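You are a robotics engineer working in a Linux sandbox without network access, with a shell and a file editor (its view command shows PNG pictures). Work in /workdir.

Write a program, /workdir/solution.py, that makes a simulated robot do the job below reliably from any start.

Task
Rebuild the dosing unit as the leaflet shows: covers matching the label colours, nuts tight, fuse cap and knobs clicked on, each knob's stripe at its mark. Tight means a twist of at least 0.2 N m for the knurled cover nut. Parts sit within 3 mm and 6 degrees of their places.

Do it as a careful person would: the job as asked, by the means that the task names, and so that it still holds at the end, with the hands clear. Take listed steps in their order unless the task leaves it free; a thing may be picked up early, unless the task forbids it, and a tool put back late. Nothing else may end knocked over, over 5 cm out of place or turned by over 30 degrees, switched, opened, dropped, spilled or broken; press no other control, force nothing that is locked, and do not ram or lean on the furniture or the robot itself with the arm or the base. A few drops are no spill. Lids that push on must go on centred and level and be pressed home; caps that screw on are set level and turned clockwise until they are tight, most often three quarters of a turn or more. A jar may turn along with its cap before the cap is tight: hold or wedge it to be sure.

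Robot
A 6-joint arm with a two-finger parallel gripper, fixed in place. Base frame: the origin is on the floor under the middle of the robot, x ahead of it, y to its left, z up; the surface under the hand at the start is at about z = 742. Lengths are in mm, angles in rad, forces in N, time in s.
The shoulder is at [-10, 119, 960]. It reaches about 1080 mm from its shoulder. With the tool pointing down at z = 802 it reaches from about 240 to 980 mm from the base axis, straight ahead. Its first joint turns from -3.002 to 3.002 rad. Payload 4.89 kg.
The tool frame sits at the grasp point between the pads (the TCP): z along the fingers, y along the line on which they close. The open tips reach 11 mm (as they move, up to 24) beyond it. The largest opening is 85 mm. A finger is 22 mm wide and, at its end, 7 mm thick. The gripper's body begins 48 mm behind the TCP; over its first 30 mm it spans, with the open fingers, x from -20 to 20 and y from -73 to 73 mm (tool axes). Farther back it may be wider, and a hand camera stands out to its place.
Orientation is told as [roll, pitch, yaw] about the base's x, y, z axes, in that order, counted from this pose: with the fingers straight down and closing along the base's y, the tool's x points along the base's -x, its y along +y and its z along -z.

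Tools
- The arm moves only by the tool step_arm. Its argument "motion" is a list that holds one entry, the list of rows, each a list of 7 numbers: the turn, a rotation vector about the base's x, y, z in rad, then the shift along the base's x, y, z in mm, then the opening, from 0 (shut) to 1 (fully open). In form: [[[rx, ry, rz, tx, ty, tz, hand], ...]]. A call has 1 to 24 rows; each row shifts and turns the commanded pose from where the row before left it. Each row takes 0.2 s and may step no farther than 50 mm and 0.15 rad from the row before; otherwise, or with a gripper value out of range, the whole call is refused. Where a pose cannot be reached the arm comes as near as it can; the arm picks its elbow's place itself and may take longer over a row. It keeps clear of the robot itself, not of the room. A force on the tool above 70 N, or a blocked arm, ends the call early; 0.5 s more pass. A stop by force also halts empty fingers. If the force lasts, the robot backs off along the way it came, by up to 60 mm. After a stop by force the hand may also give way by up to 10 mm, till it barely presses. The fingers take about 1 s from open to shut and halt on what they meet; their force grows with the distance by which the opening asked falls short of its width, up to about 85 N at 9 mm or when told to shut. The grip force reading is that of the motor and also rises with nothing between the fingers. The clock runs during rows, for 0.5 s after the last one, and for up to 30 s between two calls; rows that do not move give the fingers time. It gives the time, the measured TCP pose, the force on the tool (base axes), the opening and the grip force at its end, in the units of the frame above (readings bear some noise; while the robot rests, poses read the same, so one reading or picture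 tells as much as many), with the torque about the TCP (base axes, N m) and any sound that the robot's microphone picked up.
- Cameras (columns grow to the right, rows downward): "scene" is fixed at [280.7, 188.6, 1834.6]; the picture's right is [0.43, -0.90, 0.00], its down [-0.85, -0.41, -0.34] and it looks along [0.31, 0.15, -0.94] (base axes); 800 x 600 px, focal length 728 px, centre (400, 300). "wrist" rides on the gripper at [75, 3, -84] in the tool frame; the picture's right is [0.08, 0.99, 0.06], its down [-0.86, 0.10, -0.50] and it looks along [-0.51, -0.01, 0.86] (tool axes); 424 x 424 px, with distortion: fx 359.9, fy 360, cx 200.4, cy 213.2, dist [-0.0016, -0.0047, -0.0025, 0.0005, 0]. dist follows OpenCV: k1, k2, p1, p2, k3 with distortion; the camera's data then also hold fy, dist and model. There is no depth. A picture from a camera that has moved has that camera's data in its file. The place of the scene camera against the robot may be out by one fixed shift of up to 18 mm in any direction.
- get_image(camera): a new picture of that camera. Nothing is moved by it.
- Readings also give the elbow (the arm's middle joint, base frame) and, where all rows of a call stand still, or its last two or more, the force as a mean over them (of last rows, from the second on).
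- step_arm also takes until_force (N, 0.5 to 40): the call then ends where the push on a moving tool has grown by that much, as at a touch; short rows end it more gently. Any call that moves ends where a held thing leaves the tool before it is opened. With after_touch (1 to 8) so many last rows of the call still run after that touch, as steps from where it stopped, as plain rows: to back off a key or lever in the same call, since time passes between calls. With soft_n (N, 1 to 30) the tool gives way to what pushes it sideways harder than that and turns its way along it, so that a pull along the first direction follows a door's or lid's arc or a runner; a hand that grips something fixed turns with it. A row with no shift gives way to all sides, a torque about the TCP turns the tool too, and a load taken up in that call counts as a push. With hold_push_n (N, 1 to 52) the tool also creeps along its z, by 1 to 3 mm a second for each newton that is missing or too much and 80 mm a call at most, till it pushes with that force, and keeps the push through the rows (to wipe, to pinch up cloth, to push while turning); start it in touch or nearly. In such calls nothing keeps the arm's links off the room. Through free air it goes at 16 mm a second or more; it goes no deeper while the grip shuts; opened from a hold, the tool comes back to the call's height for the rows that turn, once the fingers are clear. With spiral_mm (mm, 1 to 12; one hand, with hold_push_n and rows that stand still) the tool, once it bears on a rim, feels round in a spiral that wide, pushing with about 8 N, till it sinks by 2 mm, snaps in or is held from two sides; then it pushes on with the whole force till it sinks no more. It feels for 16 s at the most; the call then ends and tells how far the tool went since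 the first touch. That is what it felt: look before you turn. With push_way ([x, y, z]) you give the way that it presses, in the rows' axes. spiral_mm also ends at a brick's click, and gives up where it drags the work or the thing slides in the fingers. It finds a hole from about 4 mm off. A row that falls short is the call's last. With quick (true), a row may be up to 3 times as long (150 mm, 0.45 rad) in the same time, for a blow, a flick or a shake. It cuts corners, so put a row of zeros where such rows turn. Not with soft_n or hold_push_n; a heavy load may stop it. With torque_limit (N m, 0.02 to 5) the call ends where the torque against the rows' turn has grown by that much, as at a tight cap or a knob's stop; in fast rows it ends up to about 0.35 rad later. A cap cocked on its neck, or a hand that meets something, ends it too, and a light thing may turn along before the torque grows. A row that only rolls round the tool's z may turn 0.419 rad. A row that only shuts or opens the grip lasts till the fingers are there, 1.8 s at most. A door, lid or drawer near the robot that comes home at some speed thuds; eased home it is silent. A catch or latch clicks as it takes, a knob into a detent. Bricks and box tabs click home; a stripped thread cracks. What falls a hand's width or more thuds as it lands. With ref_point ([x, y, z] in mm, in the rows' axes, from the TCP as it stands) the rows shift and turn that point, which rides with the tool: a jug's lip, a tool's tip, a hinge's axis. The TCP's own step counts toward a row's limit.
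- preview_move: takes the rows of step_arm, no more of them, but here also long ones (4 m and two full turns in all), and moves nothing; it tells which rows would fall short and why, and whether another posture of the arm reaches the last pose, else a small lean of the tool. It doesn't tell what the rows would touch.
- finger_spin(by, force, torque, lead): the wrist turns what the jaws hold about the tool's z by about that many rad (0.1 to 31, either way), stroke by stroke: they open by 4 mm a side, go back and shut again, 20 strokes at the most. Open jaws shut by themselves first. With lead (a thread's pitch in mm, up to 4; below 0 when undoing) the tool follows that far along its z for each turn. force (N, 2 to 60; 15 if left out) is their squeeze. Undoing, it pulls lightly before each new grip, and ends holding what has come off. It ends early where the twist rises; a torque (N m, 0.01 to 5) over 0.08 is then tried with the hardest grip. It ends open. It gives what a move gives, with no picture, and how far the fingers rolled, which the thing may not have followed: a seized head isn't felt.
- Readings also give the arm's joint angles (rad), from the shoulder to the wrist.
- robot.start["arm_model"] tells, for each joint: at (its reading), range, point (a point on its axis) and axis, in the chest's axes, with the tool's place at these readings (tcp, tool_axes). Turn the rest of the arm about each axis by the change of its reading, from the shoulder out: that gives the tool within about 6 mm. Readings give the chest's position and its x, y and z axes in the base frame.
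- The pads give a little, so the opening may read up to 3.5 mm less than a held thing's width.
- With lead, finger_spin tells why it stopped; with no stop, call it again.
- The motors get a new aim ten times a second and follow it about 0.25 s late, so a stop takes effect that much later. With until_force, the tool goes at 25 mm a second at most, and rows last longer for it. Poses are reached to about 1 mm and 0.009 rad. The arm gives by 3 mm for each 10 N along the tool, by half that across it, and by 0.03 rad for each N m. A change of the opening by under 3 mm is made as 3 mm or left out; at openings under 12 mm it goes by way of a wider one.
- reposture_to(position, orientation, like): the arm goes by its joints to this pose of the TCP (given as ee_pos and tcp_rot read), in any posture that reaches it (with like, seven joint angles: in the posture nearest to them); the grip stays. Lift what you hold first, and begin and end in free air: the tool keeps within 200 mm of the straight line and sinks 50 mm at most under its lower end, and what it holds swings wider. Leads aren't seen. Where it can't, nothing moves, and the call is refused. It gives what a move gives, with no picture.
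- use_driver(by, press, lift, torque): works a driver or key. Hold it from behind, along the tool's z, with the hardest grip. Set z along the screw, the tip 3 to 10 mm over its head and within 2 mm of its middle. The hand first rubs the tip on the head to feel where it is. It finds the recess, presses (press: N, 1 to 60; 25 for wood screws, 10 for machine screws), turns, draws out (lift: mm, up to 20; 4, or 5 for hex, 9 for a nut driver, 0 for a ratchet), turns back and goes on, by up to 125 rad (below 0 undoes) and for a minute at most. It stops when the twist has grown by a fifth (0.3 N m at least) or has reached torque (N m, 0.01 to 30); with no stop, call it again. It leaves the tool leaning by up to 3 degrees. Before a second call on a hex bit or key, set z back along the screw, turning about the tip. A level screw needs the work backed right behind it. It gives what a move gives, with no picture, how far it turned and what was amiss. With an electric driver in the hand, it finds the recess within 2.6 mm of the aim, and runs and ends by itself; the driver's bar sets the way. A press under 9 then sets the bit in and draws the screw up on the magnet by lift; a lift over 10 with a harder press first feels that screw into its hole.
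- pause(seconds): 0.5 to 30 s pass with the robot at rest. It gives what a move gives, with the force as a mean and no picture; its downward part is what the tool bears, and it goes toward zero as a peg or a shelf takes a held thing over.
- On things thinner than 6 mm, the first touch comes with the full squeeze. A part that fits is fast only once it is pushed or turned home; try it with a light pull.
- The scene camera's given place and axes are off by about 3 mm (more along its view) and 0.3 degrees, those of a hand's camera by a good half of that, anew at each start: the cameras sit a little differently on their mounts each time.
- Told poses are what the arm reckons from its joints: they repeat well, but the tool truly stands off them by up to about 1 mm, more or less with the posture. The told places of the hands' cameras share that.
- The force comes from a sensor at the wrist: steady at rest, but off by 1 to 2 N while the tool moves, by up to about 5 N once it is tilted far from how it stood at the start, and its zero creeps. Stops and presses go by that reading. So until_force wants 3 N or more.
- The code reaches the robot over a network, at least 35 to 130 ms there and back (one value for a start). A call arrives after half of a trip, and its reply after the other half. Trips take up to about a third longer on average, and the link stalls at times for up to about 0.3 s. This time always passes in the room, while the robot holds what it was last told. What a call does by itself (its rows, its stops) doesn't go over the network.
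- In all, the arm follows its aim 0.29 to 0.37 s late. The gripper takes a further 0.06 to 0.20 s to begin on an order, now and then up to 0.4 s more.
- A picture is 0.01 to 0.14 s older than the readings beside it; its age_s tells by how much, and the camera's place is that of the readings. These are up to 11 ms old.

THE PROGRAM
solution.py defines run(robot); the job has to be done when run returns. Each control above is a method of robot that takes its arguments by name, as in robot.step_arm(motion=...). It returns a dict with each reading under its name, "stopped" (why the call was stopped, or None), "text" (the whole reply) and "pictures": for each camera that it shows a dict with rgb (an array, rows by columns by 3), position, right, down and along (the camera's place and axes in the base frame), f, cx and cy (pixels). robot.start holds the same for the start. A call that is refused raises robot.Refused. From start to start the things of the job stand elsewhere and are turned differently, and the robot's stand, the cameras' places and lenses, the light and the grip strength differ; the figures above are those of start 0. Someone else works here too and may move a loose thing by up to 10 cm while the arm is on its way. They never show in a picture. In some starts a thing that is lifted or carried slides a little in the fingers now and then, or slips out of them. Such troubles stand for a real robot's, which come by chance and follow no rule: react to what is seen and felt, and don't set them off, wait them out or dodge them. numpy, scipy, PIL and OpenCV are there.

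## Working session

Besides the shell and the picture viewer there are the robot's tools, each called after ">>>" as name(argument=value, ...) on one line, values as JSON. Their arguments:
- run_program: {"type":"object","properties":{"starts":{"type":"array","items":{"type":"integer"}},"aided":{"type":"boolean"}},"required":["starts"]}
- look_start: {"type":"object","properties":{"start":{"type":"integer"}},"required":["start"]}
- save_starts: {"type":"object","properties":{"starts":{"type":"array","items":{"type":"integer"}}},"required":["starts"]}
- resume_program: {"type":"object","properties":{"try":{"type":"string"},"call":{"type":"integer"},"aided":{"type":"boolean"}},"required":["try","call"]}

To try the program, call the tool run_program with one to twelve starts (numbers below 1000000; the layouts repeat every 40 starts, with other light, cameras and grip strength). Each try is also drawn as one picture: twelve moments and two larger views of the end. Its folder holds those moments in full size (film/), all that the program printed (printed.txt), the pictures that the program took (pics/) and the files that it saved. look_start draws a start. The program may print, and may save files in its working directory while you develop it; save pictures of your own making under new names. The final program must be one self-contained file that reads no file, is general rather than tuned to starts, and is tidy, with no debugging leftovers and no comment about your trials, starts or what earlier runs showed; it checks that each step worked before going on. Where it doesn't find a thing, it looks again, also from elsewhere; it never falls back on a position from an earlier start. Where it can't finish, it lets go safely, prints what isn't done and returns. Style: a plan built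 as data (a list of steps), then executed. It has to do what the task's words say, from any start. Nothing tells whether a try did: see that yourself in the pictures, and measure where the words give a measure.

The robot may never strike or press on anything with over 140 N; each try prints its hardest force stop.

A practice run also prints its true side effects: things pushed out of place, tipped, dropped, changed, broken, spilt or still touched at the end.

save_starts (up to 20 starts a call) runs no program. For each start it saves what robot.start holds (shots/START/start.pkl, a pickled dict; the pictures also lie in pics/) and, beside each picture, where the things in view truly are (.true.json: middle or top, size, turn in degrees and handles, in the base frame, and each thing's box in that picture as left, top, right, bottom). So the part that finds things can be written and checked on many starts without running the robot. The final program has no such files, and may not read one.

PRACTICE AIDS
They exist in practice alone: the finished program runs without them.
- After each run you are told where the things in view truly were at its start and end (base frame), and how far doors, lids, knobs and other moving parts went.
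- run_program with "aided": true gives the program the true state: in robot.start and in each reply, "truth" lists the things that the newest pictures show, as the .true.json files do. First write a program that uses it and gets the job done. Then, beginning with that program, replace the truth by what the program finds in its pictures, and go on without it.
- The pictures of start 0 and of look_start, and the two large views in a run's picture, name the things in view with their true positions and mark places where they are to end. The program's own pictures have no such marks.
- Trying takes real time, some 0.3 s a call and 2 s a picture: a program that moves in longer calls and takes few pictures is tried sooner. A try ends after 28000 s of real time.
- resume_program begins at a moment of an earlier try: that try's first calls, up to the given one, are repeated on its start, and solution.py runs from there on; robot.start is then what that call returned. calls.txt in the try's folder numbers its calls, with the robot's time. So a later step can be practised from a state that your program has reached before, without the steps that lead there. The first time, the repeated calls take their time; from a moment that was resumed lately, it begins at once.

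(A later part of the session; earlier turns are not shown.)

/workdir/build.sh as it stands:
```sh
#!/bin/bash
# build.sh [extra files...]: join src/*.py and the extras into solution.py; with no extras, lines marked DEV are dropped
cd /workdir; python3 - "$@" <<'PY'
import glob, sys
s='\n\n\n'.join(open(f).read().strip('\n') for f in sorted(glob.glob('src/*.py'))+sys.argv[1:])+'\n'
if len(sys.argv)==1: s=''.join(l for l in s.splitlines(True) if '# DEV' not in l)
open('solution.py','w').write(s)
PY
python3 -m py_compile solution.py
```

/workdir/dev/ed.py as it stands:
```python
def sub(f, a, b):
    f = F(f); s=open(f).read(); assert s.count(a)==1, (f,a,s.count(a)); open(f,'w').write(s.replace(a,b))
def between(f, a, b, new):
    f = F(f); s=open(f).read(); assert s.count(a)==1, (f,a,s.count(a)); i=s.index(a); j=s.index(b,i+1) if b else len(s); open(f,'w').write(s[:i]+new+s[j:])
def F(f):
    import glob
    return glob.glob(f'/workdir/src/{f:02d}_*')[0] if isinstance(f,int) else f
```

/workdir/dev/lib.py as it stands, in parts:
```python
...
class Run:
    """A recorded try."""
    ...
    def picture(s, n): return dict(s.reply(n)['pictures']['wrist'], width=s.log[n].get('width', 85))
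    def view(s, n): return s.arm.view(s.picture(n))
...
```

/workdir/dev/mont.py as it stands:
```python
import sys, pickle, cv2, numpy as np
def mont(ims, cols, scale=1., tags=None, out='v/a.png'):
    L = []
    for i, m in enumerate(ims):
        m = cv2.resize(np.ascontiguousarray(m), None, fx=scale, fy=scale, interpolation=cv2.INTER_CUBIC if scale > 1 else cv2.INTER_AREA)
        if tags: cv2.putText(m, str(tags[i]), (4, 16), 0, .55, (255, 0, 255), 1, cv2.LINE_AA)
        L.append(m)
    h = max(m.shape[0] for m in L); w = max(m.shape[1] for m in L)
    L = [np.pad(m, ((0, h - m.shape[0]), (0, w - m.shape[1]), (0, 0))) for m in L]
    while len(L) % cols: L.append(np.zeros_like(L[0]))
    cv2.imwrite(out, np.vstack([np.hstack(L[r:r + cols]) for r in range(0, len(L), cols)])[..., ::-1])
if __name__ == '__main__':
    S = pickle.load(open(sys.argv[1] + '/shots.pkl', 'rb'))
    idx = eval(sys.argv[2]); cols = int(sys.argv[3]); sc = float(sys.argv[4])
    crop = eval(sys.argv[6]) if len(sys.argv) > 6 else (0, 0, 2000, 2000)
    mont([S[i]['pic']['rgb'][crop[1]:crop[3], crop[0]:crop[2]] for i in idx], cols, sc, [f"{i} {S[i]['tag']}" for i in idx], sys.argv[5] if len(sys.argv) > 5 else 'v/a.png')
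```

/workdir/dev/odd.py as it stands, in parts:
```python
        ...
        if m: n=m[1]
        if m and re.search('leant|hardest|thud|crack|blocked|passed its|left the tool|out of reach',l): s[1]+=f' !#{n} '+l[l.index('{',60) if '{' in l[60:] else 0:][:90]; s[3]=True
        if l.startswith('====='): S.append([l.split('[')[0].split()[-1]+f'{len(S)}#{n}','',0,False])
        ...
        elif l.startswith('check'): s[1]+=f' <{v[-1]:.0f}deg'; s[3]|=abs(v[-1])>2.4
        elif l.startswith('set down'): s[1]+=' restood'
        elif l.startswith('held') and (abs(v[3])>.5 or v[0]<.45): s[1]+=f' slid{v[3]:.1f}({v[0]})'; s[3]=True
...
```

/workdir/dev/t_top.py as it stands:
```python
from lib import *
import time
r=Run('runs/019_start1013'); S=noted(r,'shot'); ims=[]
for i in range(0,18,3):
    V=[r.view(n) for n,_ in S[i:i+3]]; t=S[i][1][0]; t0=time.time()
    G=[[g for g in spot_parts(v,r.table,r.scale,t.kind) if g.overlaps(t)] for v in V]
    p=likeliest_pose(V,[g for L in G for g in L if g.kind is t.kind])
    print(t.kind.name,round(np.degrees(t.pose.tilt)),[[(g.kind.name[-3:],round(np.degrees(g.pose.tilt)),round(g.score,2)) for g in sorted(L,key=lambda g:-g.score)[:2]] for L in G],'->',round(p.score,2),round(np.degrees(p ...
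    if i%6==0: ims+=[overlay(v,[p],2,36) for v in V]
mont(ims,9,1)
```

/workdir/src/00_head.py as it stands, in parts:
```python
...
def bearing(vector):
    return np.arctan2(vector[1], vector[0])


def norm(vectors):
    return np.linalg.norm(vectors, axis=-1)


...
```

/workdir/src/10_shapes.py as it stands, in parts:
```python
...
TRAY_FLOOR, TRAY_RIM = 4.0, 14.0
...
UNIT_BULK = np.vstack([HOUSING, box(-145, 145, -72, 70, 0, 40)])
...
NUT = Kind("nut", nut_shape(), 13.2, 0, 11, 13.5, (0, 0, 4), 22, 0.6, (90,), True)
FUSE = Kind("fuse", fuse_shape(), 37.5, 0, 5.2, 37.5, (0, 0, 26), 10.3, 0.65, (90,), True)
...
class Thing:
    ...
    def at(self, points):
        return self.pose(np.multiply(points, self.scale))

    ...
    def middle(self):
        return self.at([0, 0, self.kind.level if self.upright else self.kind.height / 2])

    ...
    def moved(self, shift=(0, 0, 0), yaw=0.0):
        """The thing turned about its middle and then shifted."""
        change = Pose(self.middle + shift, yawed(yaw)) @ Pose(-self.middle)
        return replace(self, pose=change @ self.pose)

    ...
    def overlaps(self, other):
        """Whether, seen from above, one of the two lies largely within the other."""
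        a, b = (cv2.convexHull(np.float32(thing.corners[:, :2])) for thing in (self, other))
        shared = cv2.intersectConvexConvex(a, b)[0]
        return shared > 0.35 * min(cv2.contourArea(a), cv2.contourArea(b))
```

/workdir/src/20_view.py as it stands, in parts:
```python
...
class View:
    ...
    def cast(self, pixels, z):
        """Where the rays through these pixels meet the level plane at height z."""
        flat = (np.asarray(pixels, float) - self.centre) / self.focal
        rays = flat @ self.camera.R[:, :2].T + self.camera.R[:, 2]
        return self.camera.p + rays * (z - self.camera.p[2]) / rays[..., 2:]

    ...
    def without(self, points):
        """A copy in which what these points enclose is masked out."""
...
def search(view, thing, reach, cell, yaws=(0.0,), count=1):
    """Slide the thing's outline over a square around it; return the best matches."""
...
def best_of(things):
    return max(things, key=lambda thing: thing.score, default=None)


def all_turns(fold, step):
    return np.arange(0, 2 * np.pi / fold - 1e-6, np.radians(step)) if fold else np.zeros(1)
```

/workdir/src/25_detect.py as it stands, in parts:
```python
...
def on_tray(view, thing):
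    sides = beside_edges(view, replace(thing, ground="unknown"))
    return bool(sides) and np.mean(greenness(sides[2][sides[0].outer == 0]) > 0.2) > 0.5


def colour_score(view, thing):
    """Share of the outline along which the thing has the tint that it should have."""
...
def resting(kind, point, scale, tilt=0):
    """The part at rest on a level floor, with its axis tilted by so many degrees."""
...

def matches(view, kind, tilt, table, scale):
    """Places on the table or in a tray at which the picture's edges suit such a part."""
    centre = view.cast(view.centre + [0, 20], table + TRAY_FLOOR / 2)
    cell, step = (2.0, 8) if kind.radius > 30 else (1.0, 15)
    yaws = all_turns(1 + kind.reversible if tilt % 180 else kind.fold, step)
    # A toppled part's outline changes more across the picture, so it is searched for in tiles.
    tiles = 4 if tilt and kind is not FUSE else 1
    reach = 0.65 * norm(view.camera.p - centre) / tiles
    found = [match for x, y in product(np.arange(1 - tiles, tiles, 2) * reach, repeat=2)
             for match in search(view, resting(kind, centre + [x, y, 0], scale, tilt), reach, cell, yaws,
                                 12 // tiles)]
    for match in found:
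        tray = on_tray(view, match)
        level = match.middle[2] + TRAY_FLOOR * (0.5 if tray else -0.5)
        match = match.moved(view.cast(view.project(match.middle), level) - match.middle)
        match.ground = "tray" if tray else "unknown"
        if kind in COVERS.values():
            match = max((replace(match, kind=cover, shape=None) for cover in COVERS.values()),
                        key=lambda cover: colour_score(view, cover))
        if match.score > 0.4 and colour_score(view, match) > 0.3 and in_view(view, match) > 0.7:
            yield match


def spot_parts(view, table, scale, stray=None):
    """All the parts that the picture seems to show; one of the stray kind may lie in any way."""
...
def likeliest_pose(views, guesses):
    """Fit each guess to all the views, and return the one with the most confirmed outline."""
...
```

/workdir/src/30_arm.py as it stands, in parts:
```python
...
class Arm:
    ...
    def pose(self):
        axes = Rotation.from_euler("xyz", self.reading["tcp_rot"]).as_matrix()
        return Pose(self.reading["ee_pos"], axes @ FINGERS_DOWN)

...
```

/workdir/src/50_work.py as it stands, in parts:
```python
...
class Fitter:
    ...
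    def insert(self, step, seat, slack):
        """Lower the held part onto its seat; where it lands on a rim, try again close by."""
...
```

View /workdir/v/a.png

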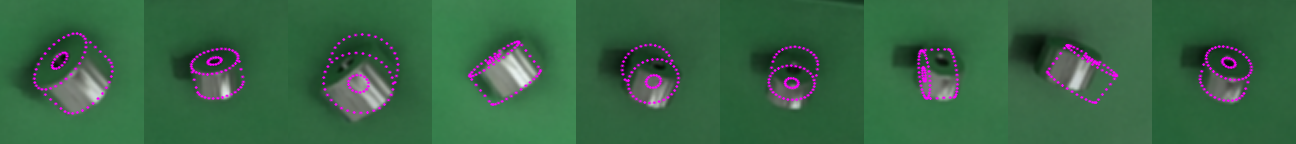

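```bash
cd /workdir/dev && python3 - <<'E'
from ed import *
between(25,"def matches(","        tray = on_tray(view, match)",'''def odd_spots(view, count=12):
    """The pixels around which the colour differs most from that of the wider surroundings."""
    floor = cv2.medianBlur(np.uint8(np.clip(view.rgb, 0, 255)), 71)
    difference = cv2.erode(np.float32(norm(view.rgb - floor) * view.free), np.ones((5, 5)))
    oddness = cv2.GaussianBlur(np.minimum(difference, 60), (0, 0), 7)
    peaks = np.argwhere((oddness == ndimage.maximum_filter(oddness, 41)) & (oddness > 5))
    return peaks[np.argsort(-oddness[tuple(peaks.T)])[:count], ::-1]


def matches(view, kind, tilt, table, scale):
    """Places on the table or in a tray at which the picture's edges suit such a part."""
    floor = table + TRAY_FLOOR / 2
    pattern = resting(kind, view.cast(view.centre + [0, 20], floor), scale, tilt)
    cell, step = (2.0, 8) if kind.radius > 30 else (1.0, 15)
    yaws = all_turns(1 + kind.reversible if tilt % 180 else kind.fold, step)
    if tilt and kind is not FUSE:
        # The outline of a bulky toppled part changes too much to be slid over the whole picture.
        found = [match for spot in view.cast(odd_spots(view), pattern.middle[2])
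                 for some in np.array_split(yaws, 4)
                 for match in search(view, pattern.moved(spot - pattern.middle), kind.radius, cell, some)]
    else:
        found = search(view, pattern, 0.65 * norm(view.camera.p - pattern.foot), cell, yaws, 12)
        found = [match for match in found if match.score > 0.4]
    for match in found:
''')
sub(25,"if match.score > 0.4 and colour_score(view, match) > 0.3","if colour_score(view, match) > 0.3")
E
cd /workdir; cat > dev/t_nut.py <<'E'
from lib import *
r=Run('runs/018_start1016'); c=np.array([543,640,757.]); A=[];V=[]
for n in (274,276,278,310,340,366,376,406,428):
    v=r.view(n); P=list(spot_parts(v.without(r.unit.at(UNIT_BULK)),r.table,r.scale,NUT))
    G=[g for g in P if g.kind is NUT and not g.upright and not any(o.overlaps(g) and o.score>g.score for o in P if o.upright)]
    t=best_of(g for g in G if norm(g.middle-c)<12); F=sorted([g for g in G if norm(g.middle-c)>=20],key=lambda g:-g.score)[:1]
    print(n,t and (round(t.score,2),round(np.degrees(bearing(t.pose.R[:,2])))%180),[(round(g.score,2),g.middle[:2].round()) for g in F])
    V.append(v); A.append([g for g in G if norm(g.middle-c)<12])
for I in ((0,2,3),(2,4,5),(5,6,7)):
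    p=likeliest_pose([V[i] for i in I],[g for i in I for g in A[i]]); print(round(p.score,2),p.middle,np.degrees([p.pose.tilt,bearing(p.pose.R[:,2])]))
E
python3 dev/t_nut.py; python3 dev/t_top.py | sed 's/, (.[a-z]*., [0-9]*, [0-9.]*)//g'
```

```text
274 (0.63, 88) [(0.52, array([517., 593.]))]
276 (0.74, 92) [(0.53, array([404., 599.]))]
278 (0.58, 174) [(0.5, array([409., 600.]))]
310 (0.65, 172) [(0.44, array([555., 598.]))]
340 (0.74, 83) [(0.66, array([734., 593.]))]
366 (0.71, 91) [(0.49, array([398., 599.]))]
376 (0.73, 87) [(0.55, array([728., 590.]))]
406 (0.58, 76) [(0.59, array([733., 593.]))]
428 (0.74, 84) [(0.38, array([489., 593.]))]
0.56 [542.72 639.57 758.19] [ 90.   -92.29]
0.64 [543.66 639.19 758.19] [90.   83.88]
0.69 [543.68 639.67 758.19] [ 90.   -95.63]
knob 90 [[('nob', 90, 0.71)], [('nob', 90, 0.86)], [('nob', 90, 0.89)]] -> 0.79 90 dot 1.0 [1.0, 1.0, 0.9] 11
knob 180 [[('nob', 180, 0.92)], [('nob', 180, 0.9)], [('nob', 180, 0.88)]] -> 0.89 180 dot 1.0 [1.0, 1.0, 0.9] 12
fuse cap 90 [[('cap', 90, 0.52)], [('cap', 90, 0.77)], [('cap', 90, 0.56)]] -> 0.69 87 dot 1.0 [1.0, 0.8, 1.0] 12
fuse cap 180 [[('cap', 0, 0.84)], [('cap', 0, 0.85)], [('cap', 0, 0.91)]] -> 0.76 180 dot 1.0 [1.0, 0.8, 1.0] 11
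nut 90 [[('nut', 90, 0.61)], [('nob', 0, 0.39)], [('nut', 90, 0.51)]] -> 0.54 90 dot 1.0 [1.0, 0.5, 1.0] 8
nut 180 [[('nut', 0, 0.75)], [('nut', 0, 0.57)], [('nut', 0, 0.67)]] -> 0.64 0 dot -1.0 [1.0, 0.9, 1.0] 9
```

```bash
cd /workdir; ./build.sh dev/wrap.py dev/drop.py; python3 - <<'E'
import sys; sys.path.insert(0,'/workdir/dev')
from ed import *
sub('/workdir/dev/odd.py',"        elif l.startswith('set down')","        elif l.startswith('examined') and (l.split()[-1]!='0' or v[0]<.5): s[1]+=f' ex{l.split()[-1]}({v[0]})'; s[3]=True\n        elif 'DROP' in l and l.startswith('SETBACK'): s[1]+=' drop'+l.split()[-1][:-1]\n        elif l.startswith('LOST') and 'drop' in s[1]: pass\n        elif l.startswith('spun'): s[1]+=' @'\n        elif l.startswith('set down')")
sub('/workdir/dev/odd.py',"hardest|thud|","hardest|")
E
```

```text
(no output)
```

>>> run_program(starts=[1017,1018,1019,1020,1021], aided=true)

```text
start 1017: the program crashed; ended at 2735 s after 837 calls; force stops 0; side effects: dosing hub1 was dropped, not set down; picture: runs/020_start1017/film.png
truly, at the start (base frame, mm): white dosing unit middle [681.0, 13.0, 775.0], turned 177.0 degrees; cream squeeze tube middle [970.0, 277.0, 745.0], turned 124.0 degrees; orange roller hub middle [854.0, 256.0, 748.0], turned 77.0 degrees; red pump cover middle [962.0, 386.0, 745.0], turned -81.0 degrees; cream squeeze tube middle [844.0, -240.0, 745.0], turned 154.0 degrees; orange roller hub middle [734.0, 432.0, 748.0], turned 150.0 degrees; blue pump cover middle [734.0, -205.0, 745.0], turned -156.0 degrees; cream squeeze tube middle [826.0, 420.0, 745.0], turned 64.0 degrees; orange roller hub middle [850.0, -316.0, 748.0], turned -40.0 degrees; yellow pump cover middle [846.0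, 323.0, 745.0], turned -150.0 degrees; ceramic fuse middle [663.0, -353.0, 753.0], turned 144.0 degrees; knurled cover nut middle [737.0, 359.0, 741.0], turned -33.0 degrees; knurled cover nut middle [742.0, 312.0, 741.0], turned -150.0 degrees; black speed knob middle [767.0, 238.0, 743.0], turned 0.0 degrees; knurled cover nut middle [757.0, -288.0, 741.0], turned -109.0 degrees; knurled cover nut middle [608.0, -197.0, 741.0], turned 39.0 degrees
truly, at the end (base frame, mm): white dosing unit middle [682.0, 12.0, 775.0], turned 177.0 degrees; cream squeeze tube middle [682.0, -7.0, 798.0], turned 177.0 degrees; orange roller hub middle [772.0, -22.0, 801.0], turned 88.0 degrees; red pump cover middle [962.0, 386.0, 745.0], turned -81.0 degrees; cream squeeze tube middle [772.0, -12.0, 798.0], turned 178.0 degrees; orange roller hub middle [721.0, 322.0, 753.0], turned 83.0 degrees; blue pump cover middle [734.0, -205.0, 745.0], turned -156.0 degrees; cream squeeze tube middle [591.0, -3.0, 798.0], turned 177.0 degrees; orange roller hub middle [681.0, -18.0, 801.0], turned -1.0 degrees; yellow pump cover middle [846.0, 322.0, 745.0], turned -150.0 degrees; ceramic fuse middle [663.0, -353.0, 753.0], turned 144.0 degrees; knurled cover nut middle [737.0, 359.0, 741.0], turned -33.0 degrees; knurled cover nut middle [744.0, 312.0, 741.0], turned -151.0 degrees; black speed knob middle [767.0, 238.0, 743.0], turned 0.0 degrees; knurled cover nut middle [757.0, -288.0, 741.0], turned -109.0 degrees; knurled cover nut middle [608.0, -197.0, 741.0], turned 39.0 degrees
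                                                                                                                                                                                                                                                                                                                                                                                                                                                                                                                                                                                                                                                                                                                                                                                                                                                                                                                                                                                                                                                                                                                                                                                                                                                                                                        
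Traceback (most recent call last):
  File "solution.py", line 1786, in run
    try: _run(rec)
         ~~~~^^^^^
  File "solution.py", line 1758, in run
    if fitter.bench.unit and not fitter.arm.held: fitter.bench.look(fitter.bench.unit.pose.p, 330, pitch=0.3)  # DEV
                                                  ~~~~~~~~~~~~~~~~~^^^^^^^^^^^^^^^^^^^^^^^^^^^^^^^^^^^^^^^^^^
  File "solution.py", line 1053, in look
    self.fly(min(choices, key=lambda choice: choice[0])[1], None if arm.held else FULLY_OPEN)
    ~~~~~~~~^^^^^^^^^^^^^^^^^^^^^^^^^^^^^^^^^^^^^^^^^^^^^^^^^^^^^^^^^^^^^^^^^^^^^^^^^^^^^^^^^
  File "solution.py", line 1042, in fly
    arm.travel(first, *map(self.cruising, arm.between(first, last, 44)), goal, opening=opening)
    ~~~~~~~~~~^^^^^^^^^^^^^^^^^^^^^^^^^^^^^^^^^^^^^^^^^^^^^^^^^^^^^^^^^^^^^^^^^^^^^^^^^^^^^^^^^
  File "solution.py", line 888, in travel
    raise Setback(f"the arm was stopped ({self.reading['stopped'] or 'out of reach'})")
<run_path>.Setback: the arm was stopped (out of reach)

start 1018: the program ran to its end; ended at 4720 s after 1376 calls; force stops 0; side effects: none; picture: runs/020_start1018/film.png
truly, at the start (base frame, mm): white dosing unit middle [646.0, 196.0, 787.0], turned 161.0 degrees; cream squeeze tube middle [774.0, -151.0, 757.0], turned 50.0 degrees; orange roller hub middle [719.0, 396.0, 759.0], turned 157.0 degrees; red pump cover middle [767.0, 548.0, 757.0], turned -132.0 degrees; cream squeeze tube middle [850.0, 415.0, 757.0], turned -5.0 degrees; orange roller hub middle [692.0, 573.0, 759.0], turned 121.0 degrees; blue pump cover middle [768.0, 464.0, 757.0], turned -109.0 degrees; cream squeeze tube middle [697.0, -89.0, 757.0], turned 50.0 degrees; orange roller hub middle [728.0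, -226.0, 759.0], turned 98.0 degrees; yellow pump cover middle [863.0, 512.0, 757.0], turned 136.0 degrees; ceramic fuse middle [505.0, -191.0, 765.0], turned -103.0 degrees; knurled cover nut middle [650.0, 548.0, 753.0], turned -164.0 degrees; knurled cover nut middle [654.0, 460.0, 753.0], turned 96.0 degrees; black speed knob middle [605.0, -178.0, 754.0], turned 18.0 degrees; knurled cover nut middle [654.0, 410.0, 753.0], turned -158.0 degrees; knurled cover nut middle [574.0, -23.0, 753.0], turned -124.0 degrees
truly, at the end (base frame, mm): white dosing unit middle [645.0, 196.0, 787.0], turned 161.0 degrees; cream squeeze tube middle [552.0, 207.0, 811.0], turned 162.0 degrees; red pump cover middle [723.0, 137.0, 826.0], turned 161.0 degrees; cream squeeze tube middle [726.0, 147.0, 811.0], turned 161.0 degrees; blue pump cover middle [635.0, 166.0, 826.0], turned 161.0 degrees; cream squeeze tube middle [638.0, 177.0, 811.0], turned 161.0 degrees; orange roller hub middle [717.0, -87.0, 764.0], turned -143.0 degrees; yellow pump cover middle [548.0, 197.0, 826.0], turned 161.0 degrees; knurled cover nut middle [577.0, 163.0, 833.0], turned -168.0 degrees; knurled cover nut middle [606.0, 200.0, 833.0], turned 107.0 degrees; black speed knob middle [750.0, 217.0, 808.0], turned 161.0 degrees; knurled cover nut middle [664.0, 133.0, 833.0], turned 108.0 degrees; knurled cover nut middle [694.0, 170.0, 833.0], turned -83.0 degrees; black speed knob middle [663.0, 247.0, 808.0], turned 161.0 degrees; knurled cover nut middle [519.0, 230.0, 833.0], turned 85.0 degrees; knurled cover nut middle [751.0, 103.0, 833.0], turned -168.0 degrees

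start 1019: the program ran to its end; ended at 10656 s after 2892 calls; force stops 0; side effects: dosing hub0 was dropped, not set down; picture: runs/020_start1019/film.png
truly, at the start (base frame, mm): white dosing unit middle [670.0, 178.0, 779.0], turned 174.0 degrees; cream squeeze tube middle [883.0, 471.0, 750.0], turned 171.0 degrees; orange roller hub middle [747.0, 397.0, 752.0], turned 173.0 degrees; red pump cover middle [821.0, 587.0, 750.0], turned -58.0 degrees; cream squeeze tube middle [884.0, -82.0, 750.0], turned 19.0 degrees; orange roller hub middle [655.0, 553.0, 752.0], turned -92.0 degrees; blue pump cover middle [738.0, 469.0, 750.0], turned 101.0 degrees; cream squeeze tube middle [807.0, -62.0, 750.0], turned -173.0 degrees; orange roller hub middle [885.0, -178.0, 752.0], turned 170.0 degrees; yellow pump cover middle [729.0, 575.0, 750.0], turned 15.0 degrees; ceramic fuse middle [690.0, -222.0, 757.0], turned 69.0 degrees; knurled cover nut middle [666.0, 493.0, 746.0], turned -53.0 degrees; knurled cover nut middle [641.0, 460.0, 746.0], turned -115.0 degrees; black speed knob middle [818.0, -208.0, 748.0], turned -150.0 degrees; knurled cover nut middle [697.0, 400.0, 746.0], turned 39.0 degrees; knurled cover nut middle [666.0, -43.0, 746.0], turned 51.0 degrees
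truly, at the end (base frame, mm): white dosing unit middle [670.0, 178.0, 779.0], turned 174.0 degrees; cream squeeze tube middle [581.0, 168.0, 802.0], turned 174.0 degrees; orange roller hub middle [685.0, 472.0, 752.0], turned 69.0 degrees; red pump cover middle [756.0, 140.0, 817.0], turned -6.0 degrees; cream squeeze tube middle [669.0, 159.0, 802.0], turned 174.0 degrees; blue pump cover middle [668.0, 148.0, 817.0], turned -5.0 degrees; cream squeeze tube middle [757.0, 150.0, 802.0], turned 174.0 degrees; yellow pump cover middle [579.0, 157.0, 817.0], turned -6.0 degrees; ceramic fuse middle [714.0, -167.0, 745.0], turned 106.0 degrees; knurled cover nut middle [702.0, 124.0, 823.0], turned 9.0 degrees; knurled cover nut middle [633.0, 173.0, 817.0], turned 89.0 degrees; black speed knob middle [675.0, 230.0, 800.0], turned 175.0 degrees; knurled cover nut middle [721.0, 165.0, 823.0], turned 79.0 degrees; knurled cover nut middle [790.0, 115.0, 823.0], turned 44.0 degrees; black speed knob middle [714.0, -294.0, 747.0], turned 106.0 degrees; knurled cover nut middle [684.0, -94.0, 749.0], turned 127.0 degrees

start 1020: the program crashed; ended at 5222 s after 1582 calls; force stops 0; side effects: dosing nut3 on the floor; picture: runs/020_start1020/film.png
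truly, at the start (base frame, mm): white dosing unit middle [546.0, 230.0, 783.0], turned 14.0 degrees; cream squeeze tube middle [644.0, 678.0, 751.0], turned 64.0 degrees; orange roller hub middle [633.0, 511.0, 753.0], turned -20.0 degrees; red pump cover middle [781.0, -24.0, 751.0], turned 157.0 degrees; cream squeeze tube middle [669.0, 576.0, 751.0], turned 91.0 degrees; orange roller hub middle [548.0, 674.0, 753.0], turned -157.0 degrees; blue pump cover middle [771.0, 669.0, 751.0], turned -12.0 degrees; cream squeeze tube middle [674.0, -20.0, 751.0], turned 8.0 degrees; orange roller hub middle [768.0, -116.0, 754.0], turned 69.0 degrees; yellow pump cover middle [783.0, 532.0, 751.0], turned 156.0 degrees; ceramic fuse middle [597.0, -170.0, 759.0], turned -130.0 degrees; knurled cover nut middle [573.0, 601.0, 747.0], turned -108.0 degrees; knurled cover nut middle [538.0, 554.0, 747.0], turned -54.0 degrees; black speed knob middle [658.0, -116.0, 749.0], turned 154.0 degrees; knurled cover nut middle [547.0, 485.0, 747.0], turned 156.0 degrees; knurled cover nut middle [510.0, 7.0, 747.0], turned -166.0 degrees
truly, at the end (base frame, mm): white dosing unit middle [546.0, 231.0, 783.0], turned 14.0 degrees; cream squeeze tube middle [637.0, 276.0, 809.0], turned 14.0 degrees; red pump cover middle [442.0, 238.0, 825.0], turned -165.0 degrees; cream squeeze tube middle [541.0, 252.0, 809.0], turned 14.0 degrees; blue pump cover middle [538.0, 263.0, 825.0], turned 14.0 degrees; cream squeeze tube middle [445.0, 226.0, 809.0], turned 14.0 degrees; yellow pump cover middle [633.0, 287.0, 825.0], turned -166.0 degrees; ceramic fuse middle [597.0, -170.0, 759.0], turned -130.0 degrees; knurled cover nut middle [588.0, 300.0, 826.0], turned -129.0 degrees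; knurled cover nut middle [583.0, 250.0, 834.0], turned -16.0 degrees; black speed knob middle [658.0, -116.0, 749.0], turned 154.0 degrees; knurled cover nut middle [492.0, 275.0, 834.0], turned 81.0 degrees; black speed knob middle [665.0, -155.0, 749.0], turned 3.0 degrees; knurled cover nut middle [396.0, 251.0, 834.0], turned 15.0 degrees; knurled cover nut middle [487.0, 225.0, 834.0], turned 114.0 degrees; black speed knob middle [621.0, -113.0, 749.0], turned 146.0 degrees
                                                                                                                                                                                                                                                                                                                                                                                                                                                                                                                                                                                                                                                                                                                                                                                                                                                                                                                                                                                                                                                                                                                                                                                                                                                                                                        
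Traceback (most recent call last):
  File "solution.py", line 1786, in run
    try: _run(rec)
         ~~~~^^^^^
  File "solution.py", line 1758, in run
    if fitter.bench.unit and not fitter.arm.held: fitter.bench.look(fitter.bench.unit.pose.p, 330, pitch=0.3)  # DEV
                                                  ~~~~~~~~~~~~~~~~~^^^^^^^^^^^^^^^^^^^^^^^^^^^^^^^^^^^^^^^^^^
  File "solution.py", line 1053, in look
    self.fly(min(choices, key=lambda choice: choice[0])[1], None if arm.held else FULLY_OPEN)
    ~~~~~~~~^^^^^^^^^^^^^^^^^^^^^^^^^^^^^^^^^^^^^^^^^^^^^^^^^^^^^^^^^^^^^^^^^^^^^^^^^^^^^^^^^
  File "solution.py", line 1042, in fly
    arm.travel(first, *map(self.cruising, arm.between(first, last, 44)), goal, opening=opening)
    ~~~~~~~~~~^^^^^^^^^^^^^^^^^^^^^^^^^^^^^^^^^^^^^^^^^^^^^^^^^^^^^^^^^^^^^^^^^^^^^^^^^^^^^^^^^
  File "solution.py", line 888, in travel
    raise Setback(f"the arm was stopped ({self.reading['stopped'] or 'out of reach'})")
<run_path>.Setback: the arm was stopped (out of reach)

start 1021: the program ran to its end; ended at 4249 s after 1291 calls; force stops 1, the hardest at 126 N; side effects: dosing nut5 was dropped, not set down; picture: runs/020_start1021/film.png
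truly, at the start (base frame, mm): white dosing unit middle [568.0, 370.0, 796.0], turned -1.0 degrees; cream squeeze tube middle [716.0, 552.0, 765.0], turned 143.0 degrees; orange roller hub middle [607.0, 548.0, 767.0], turned 3.0 degrees; red pump cover middle [600.0, 623.0, 765.0], turned -82.0 degrees; cream squeeze tube middle [738.0, 667.0, 765.0], turned -8.0 degrees; orange roller hub middle [578.0, 750.0, 767.0], turned 152.0 degrees; blue pump cover middle [756.0, 72.0, 765.0], turned 82.0 degrees; cream squeeze tube middle [652.0, 89.0, 765.0], turned 54.0 degrees; orange roller hub middle [754.0, -29.0, 767.0], turned 8.0 degrees; yellow pump cover middle [658.0, 727.0, 765.0], turned 150.0 degrees; ceramic fuse middle [552.0, -38.0, 773.0], turned 162.0 degrees; knurled cover nut middle [579.0, 695.0, 761.0], turned -24.0 degrees; knurled cover nut middle [528.0, 639.0, 761.0], turned 75.0 degrees; black speed knob middle [667.0, -5.0, 762.0], turned 82.0 degrees; knurled cover nut middle [532.0, 595.0, 761.0], turned -114.0 degrees; knurled cover nut middle [557.0, 110.0, 761.0], turned 6.0 degrees
truly, at the end (base frame, mm): white dosing unit middle [569.0, 368.0, 796.0], turned 0.0 degrees; cream squeeze tube middle [474.0, 389.0, 821.0], turned 0.0 degrees; red pump cover middle [474.0, 401.0, 836.0], turned 180.0 degrees; cream squeeze tube middle [665.0, 388.0, 821.0], turned 0.0 degrees; blue pump cover middle [570.0, 400.0, 836.0], turned 180.0 degrees; cream squeeze tube middle [570.0, 389.0, 821.0], turned 0.0 degrees; yellow pump cover middle [665.0, 399.0, 836.0], turned 179.0 degrees; knurled cover nut middle [625.0, 422.0, 843.0], turned 30.0 degrees; knurled cover nut middle [609.0, 377.0, 843.0], turned -52.0 degrees; black speed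 knob middle [568.0, 312.0, 818.0], turned 1.0 degrees; knurled cover nut middle [530.0, 423.0, 843.0], turned 150.0 degrees; knurled cover nut middle [434.0, 424.0, 843.0], turned 37.0 degrees; black speed knob middle [473.0, 313.0, 818.0], turned -1.0 degrees; knurled cover nut middle [513.0, 377.0, 843.0], turned 77.0 degrees; knurled cover nut middle [388.0, 390.0, 760.0], turned 6.0 degrees; black speed knob middle [664.0, 311.0, 818.0], turned -2.0 degrees
```

```bash
cd /workdir; ls; wc -l src/*.py; cat build.sh; python3 dev/odd.py 020 | cut -c1-220 | head -150
```

```text
__pycache__
build.sh
dev
old
pics
runs
shots
solution.py
src
start0
v
   91 src/00_head.py
  204 src/10_shapes.py
  270 src/20_view.py
  155 src/25_detect.py
  184 src/30_arm.py
   55 src/35_relief.py
  272 src/40_cell.py
  438 src/50_work.py
   74 src/60_plan.py
 1743 total
#!/bin/bash
# build.sh [extra files...]: join src/*.py and the extras into solution.py; with no extras, lines marked DEV are dropped
cd /workdir; python3 - "$@" <<'PY'
import glob, sys
s='\n\n\n'.join(open(f).read().strip('\n') for f in sorted(glob.glob('src/*.py'))+sys.argv[1:])+'\n'
if len(sys.argv)==1: s=''.join(l for l in s.splitlines(True) if '# DEV' not in l)
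open('solution.py','w').write(s)
PY
python3 -m py_compile solution.py
020_start1017 OK 
   tube3#132 ex5(0.85) drop3/15 ex5(0.85) ex5(0.84) restood T0.2 ^0.1 
   hub6#250 !#327 {'out of reach, approached as far as the arm can': "row 2 (row 2: the arm would meet the r [#327 SETBACK the arm was stopped (out of reach)] !#375 {'out of reach, approached as far as the arm can': "row
   cover7#626 !#627 {'out of reach, approached as far as the arm can': "row 1 (row 1: the arm would meet the r [#627 SETBACK the arm was stopped (out of reach)] !#628 {'out of reach, approached as far as the arm can': "r
   cover8#641 !#642 {'out of reach, approached as far as the arm can': "row 1 (row 1: the arm would meet the r [#642 SETBACK the arm was stopped (out of reach)] !#643 {'out of reach, approached as far as the arm can': "r
   cover9#656 !#657 {'out of reach, approached as far as the arm can': "row 1 (row 1: the arm would meet the r [#657 SETBACK the arm was stopped (out of reach)] !#658 {'out of reach, approached as far as the arm can': "r
   nut10#671 !#672 {'out of reach, approached as far as the arm can': "row 1 (row 1: the arm would meet the r [#672 SETBACK the arm was stopped (out of reach)] !#673 {'out of reach, approached as far as the arm can': "ro
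   nut11#686 !#687 {'out of reach, approached as far as the arm can': "row 1 (row 1: the arm would meet the r [#687 SETBACK the arm was stopped (out of reach)] !#688 {'out of reach, approached as far as the arm can': "ro
   nut12#701 !#702 {'out of reach, approached as far as the arm can': "row 1 (row 1: the arm would meet the r [#702 SETBACK the arm was stopped (out of reach)] !#703 {'out of reach, approached as far as the arm can': "ro
   nut13#716 !#717 {'out of reach, approached as far as the arm can': "row 1 (row 1: the arm would meet the r [#717 SETBACK the arm was stopped (out of reach)] !#718 {'out of reach, approached as far as the arm can': "ro
   nut14#731 !#732 {'out of reach, approached as far as the arm can': "row 1 (row 1: the arm would meet the r [#732 SETBACK the arm was stopped (out of reach)] !#733 {'out of reach, approached as far as the arm can': "ro
   nut15#746 !#747 {'out of reach, approached as far as the arm can': "row 1 (row 1: the arm would meet the r [#747 SETBACK the arm was stopped (out of reach)] !#748 {'out of reach, approached as far as the arm can': "ro
   fuse16#761 !#762 {'out of reach, approached as far as the arm can': "row 1 (row 1: the arm would meet the r [#762 SETBACK the arm was stopped (out of reach)] !#763 {'out of reach, approached as far as the arm can': "r
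   cap17#776 !#777 {'out of reach, approached as far as the arm can': "row 1 (row 1: the arm would meet the r [#777 SETBACK the arm was stopped (out of reach)] !#778 {'out of reach, approached as far as the arm can': "ro
   knob18#791 !#792 {'out of reach, approached as far as the arm can': "row 1 (row 1: the arm would meet the r [#792 SETBACK the arm was stopped (out of reach)] !#793 {'out of reach, approached as far as the arm can': "r
   knob19#806 !#807 {'out of reach, approached as far as the arm can': "row 1 (row 1: the arm would meet the r [#807 SETBACK the arm was stopped (out of reach)] !#808 {'out of reach, approached as far as the arm can': "r
   knob20#821 !#822 {'out of reach, approached as far as the arm can': "row 1 (row 1: the arm would meet the r [#822 SETBACK the arm was stopped (out of reach)] !#823 {'out of reach, approached as far as the arm can': "r
020_start1018 OK 
   hub5#153 drop2/14 !#286 {'out of reach, approached as far as the arm can': "row 8 (row 8: the arm would meet the r [#286 SETBACK the arm was stopped (out of reach)] !#287 {'out of reach, approached as far as the arm c
   hub6#570 !#611 {'out of reach, approached as far as the arm can': "row 6 (row 6: the arm would meet the r [#611 SETBACK the arm was stopped (out of reach)] ex34(0.64) ex34(0.68) restood T0.1 ^0.3 
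   nut15#924 ex90(0.45) drop3/16 T5.9 
   fuse16#978 drop5/15 ex89(0.47) ex90(0.82) ex90(0.8) restood T21.4 T21.3 T22.1 T22.0 T21.3 T0.2 ^0.2 
   knob19#1158 drop2/15 ex180(0.7) ex180(0.73) restood ex88(0.68) ex90(0.57) restood ex180(0.75) ex180(0.73) restood ex90(0.58) ex86(0.68) restood T1.7 ^1.5 P25s ^0.3s <1deg 
   knob20#1317 ex90(0.66) ex90(0.65) restood T0.6 ^0.5s ^0.5s <-1deg
020_start1019 OK 
   hub5#224 drop4/13 T9.6 T9.8 T7.8 T9.9 T9.7 T10.2 T10.2 T10.3............ ^-0.3 
   hub6#319 ex139(0.75) ex139(0.74) [#342 SETBACK the hub is out of reach] ex139(0.73) ex139(0.74)+ ex139(0.75) ex139(0.74)+ ex139(0.74) ex139(0.75)+ ex139(0.71) ex139(0.77)+ ex139(0.77) ex139(0.75)+ !#516 {'out of reach
   nut10#748 drop2/10 ex1(0.87) T5.7 
   nut11#779 ex1(0.84) drop4/11 T4.8 
   nut12#819 ex1(0.88) drop1/11 T8.5 T9.3 T5.9 
   nut13#863 ex90(0.5) ex90(0.41) ex89(0.64) restood drop2/11 T5.7 @ @ @ ^0.1 
   nut14#951 ex90(0.41) ex85(0.59) ex90(0.47) ex90(0.34) ex89(0.67) restood drop4/10 ex90(0.37) T5.4 @ @ @ ^-0.1 
   nut15#1069 ex90(0.28) ex90(0.38) ex90(0.37) ex90(0.48) ex90(0.46) ex90(0.42) ex90(0.41) ex90(0.38) ex95(0.58) !#1160 {'out of reach, approached as far as the arm can': 'row 24 (row 24: joint 3 at its end (1  [#1160 SE
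   fuse16#2284 drop3/15 ex90(0.76) ex90(0.77) !#2317 {'out of reach, approached as far as the arm can': 'row 5 (row 5: joint 3 at its end (1 is [#2317 SETBACK the arm was stopped (out of reach)] ex90(0.8) ex90(0.76) !#23
   cap17#2431 drop4/16 ex90(0.66) ex90(0.64) [#2463 SETBACK the fuse cap is out of reach] ex90(0.66) ex90(0.67)+ ex90(0.67) ex90(0.63)+ ex90(0.65) ex90(0.68)+ ex90(0.64) ex90(0.68)+ ex90(0.66) ex90(0.66)+ ex90(0.61) ex90
   knob19#2613 drop4/15 ex90(0.65) ex90(0.79) [#2652 SETBACK the fingers met something beside the knob] ex90(0.8) ex90(0.64) restood T1.5 ^1.1 P25s ^-0.3s <-1deg 
   knob20#2710 ex90(0.82) ex90(0.75) [#2730 SETBACK the fingers met something beside the knob] ex90(0.77) ex90(0.74)+ ex90(0.81) ex90(0.8)+ ex90(0.77) ex90(0.78)+ ex90(0.77) ex90(0.8)+ ex90(0.81) ex90(0.77)+ ex90(0.8) ex
020_start1020 OK 
   hub4#120 drop2/15 [#144 SETBACK the hub is no longer where it was] T-0.3 ^0.8 
   cover9#293 drop5/11 ex12(0.83) T-0.1 ^1.0 
   nut13#425 ex1(0.79) drop3/11 T7.5 
   nut14#465 drop2/11 ex90(0.41) ex90(0.39) ex90(0.52) ex90(0.37) ex90(0.39) !#562 {'out of reach, approached as far as the arm can': "row 3 (row 3: the arm would meet the r [#562 SETBACK the arm was stopped (out of reac
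   nut15#793 ex90(0.42) ex90(0.36) ex90(0.39) ex90(0.21) ex90(0.2) ex90(0.37) ex90(0.35) ex90(0.43) ex90(0.37) ex90(0.26) ex90(0.41) ex90(0.36) ex90(0.24) ex90(0.17) ex90(0.2) ex90(0.36) ex90(0.32) ex90(0.44) ex90(0.33) 
   fuse16#1506 !#1507 {'out of reach, approached as far as the arm can': "row 1 (row 1: the arm would meet the r [#1507 SETBACK the arm was stopped (out of reach)] !#1508 {'out of reach, approached as far as the arm can'
   cap17#1521 !#1522 {'out of reach, approached as far as the arm can': "row 1 (row 1: the arm would meet the r [#1522 SETBACK the arm was stopped (out of reach)] !#1523 {'out of reach, approached as far as the arm can':
   knob18#1536 !#1537 {'out of reach, approached as far as the arm can': "row 1 (row 1: the arm would meet the r [#1537 SETBACK the arm was stopped (out of reach)] !#1538 {'out of reach, approached as far as the arm can'
   knob19#1551 !#1552 {'out of reach, approached as far as the arm can': "row 1 (row 1: the arm would meet the r [#1552 SETBACK the arm was stopped (out of reach)] !#1553 {'out of reach, approached as far as the arm can'
   knob20#1566 !#1567 {'out of reach, approached as far as the arm can': "row 1 (row 1: the arm would meet the r [#1567 SETBACK the arm was stopped (out of reach)] !#1568 {'out of reach, approached as far as the arm can'
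020_start1021 OK 
   tube1#18 drop4/23 ex9(0.85) slid7.9(0.69) T-0.4 ^-0.0 
   tube2#55 ex1(0.86) [#80 SETBACK the tube is no longer where it was] drop5/11 ex10(0.83) restood ex1(0.79) ex1(0.79) restood T8.6 T8.5 T-0.5 ^-0.2 
   tube3#188 restood slid4.5(0.67) T8.8 T-0.2 ^-0.1 
   cover7#318 drop4/17 ex7(0.74) T-0.3 ^-0.1 
   nut12#500 drop2/10 ex90(0.41) T5.0 
   nut15#627 ex90(0.63) ex90(0.67) restood restood drop5/21 ex90(0.64) ex90(0.34) ex90(0.35) !#763 {'out of reach, approached as far as the arm can': "row 12 (row 12: the arm would meet the [#763 SETBACK the arm was stop
   fuse16#1057 !#1058 {'stops so far': '1, the hardest at 126 N'} !#1059 {'stops so far': '1, the hardest at 126 N'} !#1061 {'stops so far': '1, the hardest at 126 N'} !#1063 {'stops so far': '1, the hardest at 126 N'} !
   cap17#1085 !#1086 {'stops so far': '1, the hardest at 126 N'} !#1088 {'stops so far': '1, the hardest at 126 N'} !#1090 {'stops so far': '1, the hardest at 126 N'} !#1091 {'stops so far': '1, the hardest at 126 N'} !#
   knob18#1121 !#1122 {'stops so far': '1, the hardest at 126 N'} !#1124 {'stops so far': '1, the hardest at 126 N'} !#1126 {'stops so far': '1, the hardest at 126 N'} !#1127 {'stops so far': '1, the hardest at 126 N'} !
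   knob19#1160 !#1161 {'stops so far': '1, the hardest at 126 N'} !#1163 {'stops so far': '1, the hardest at 126 N'} !#1165 {'stops so far': '1, the hardest at 126 N'} !#1166 {'stops so far': '1, the hardest at 126 N'} !
   knob20#1204 !#1205 {'stops so far': '1, the hardest at 126 N'} !#1207 {'stops so far': '1, the hardest at 126 N'} !#1209 {'stops so far': '1, the hardest at 126 N'} !#1211 {'stops so far': '1, the hardest at 126 N'} !
```

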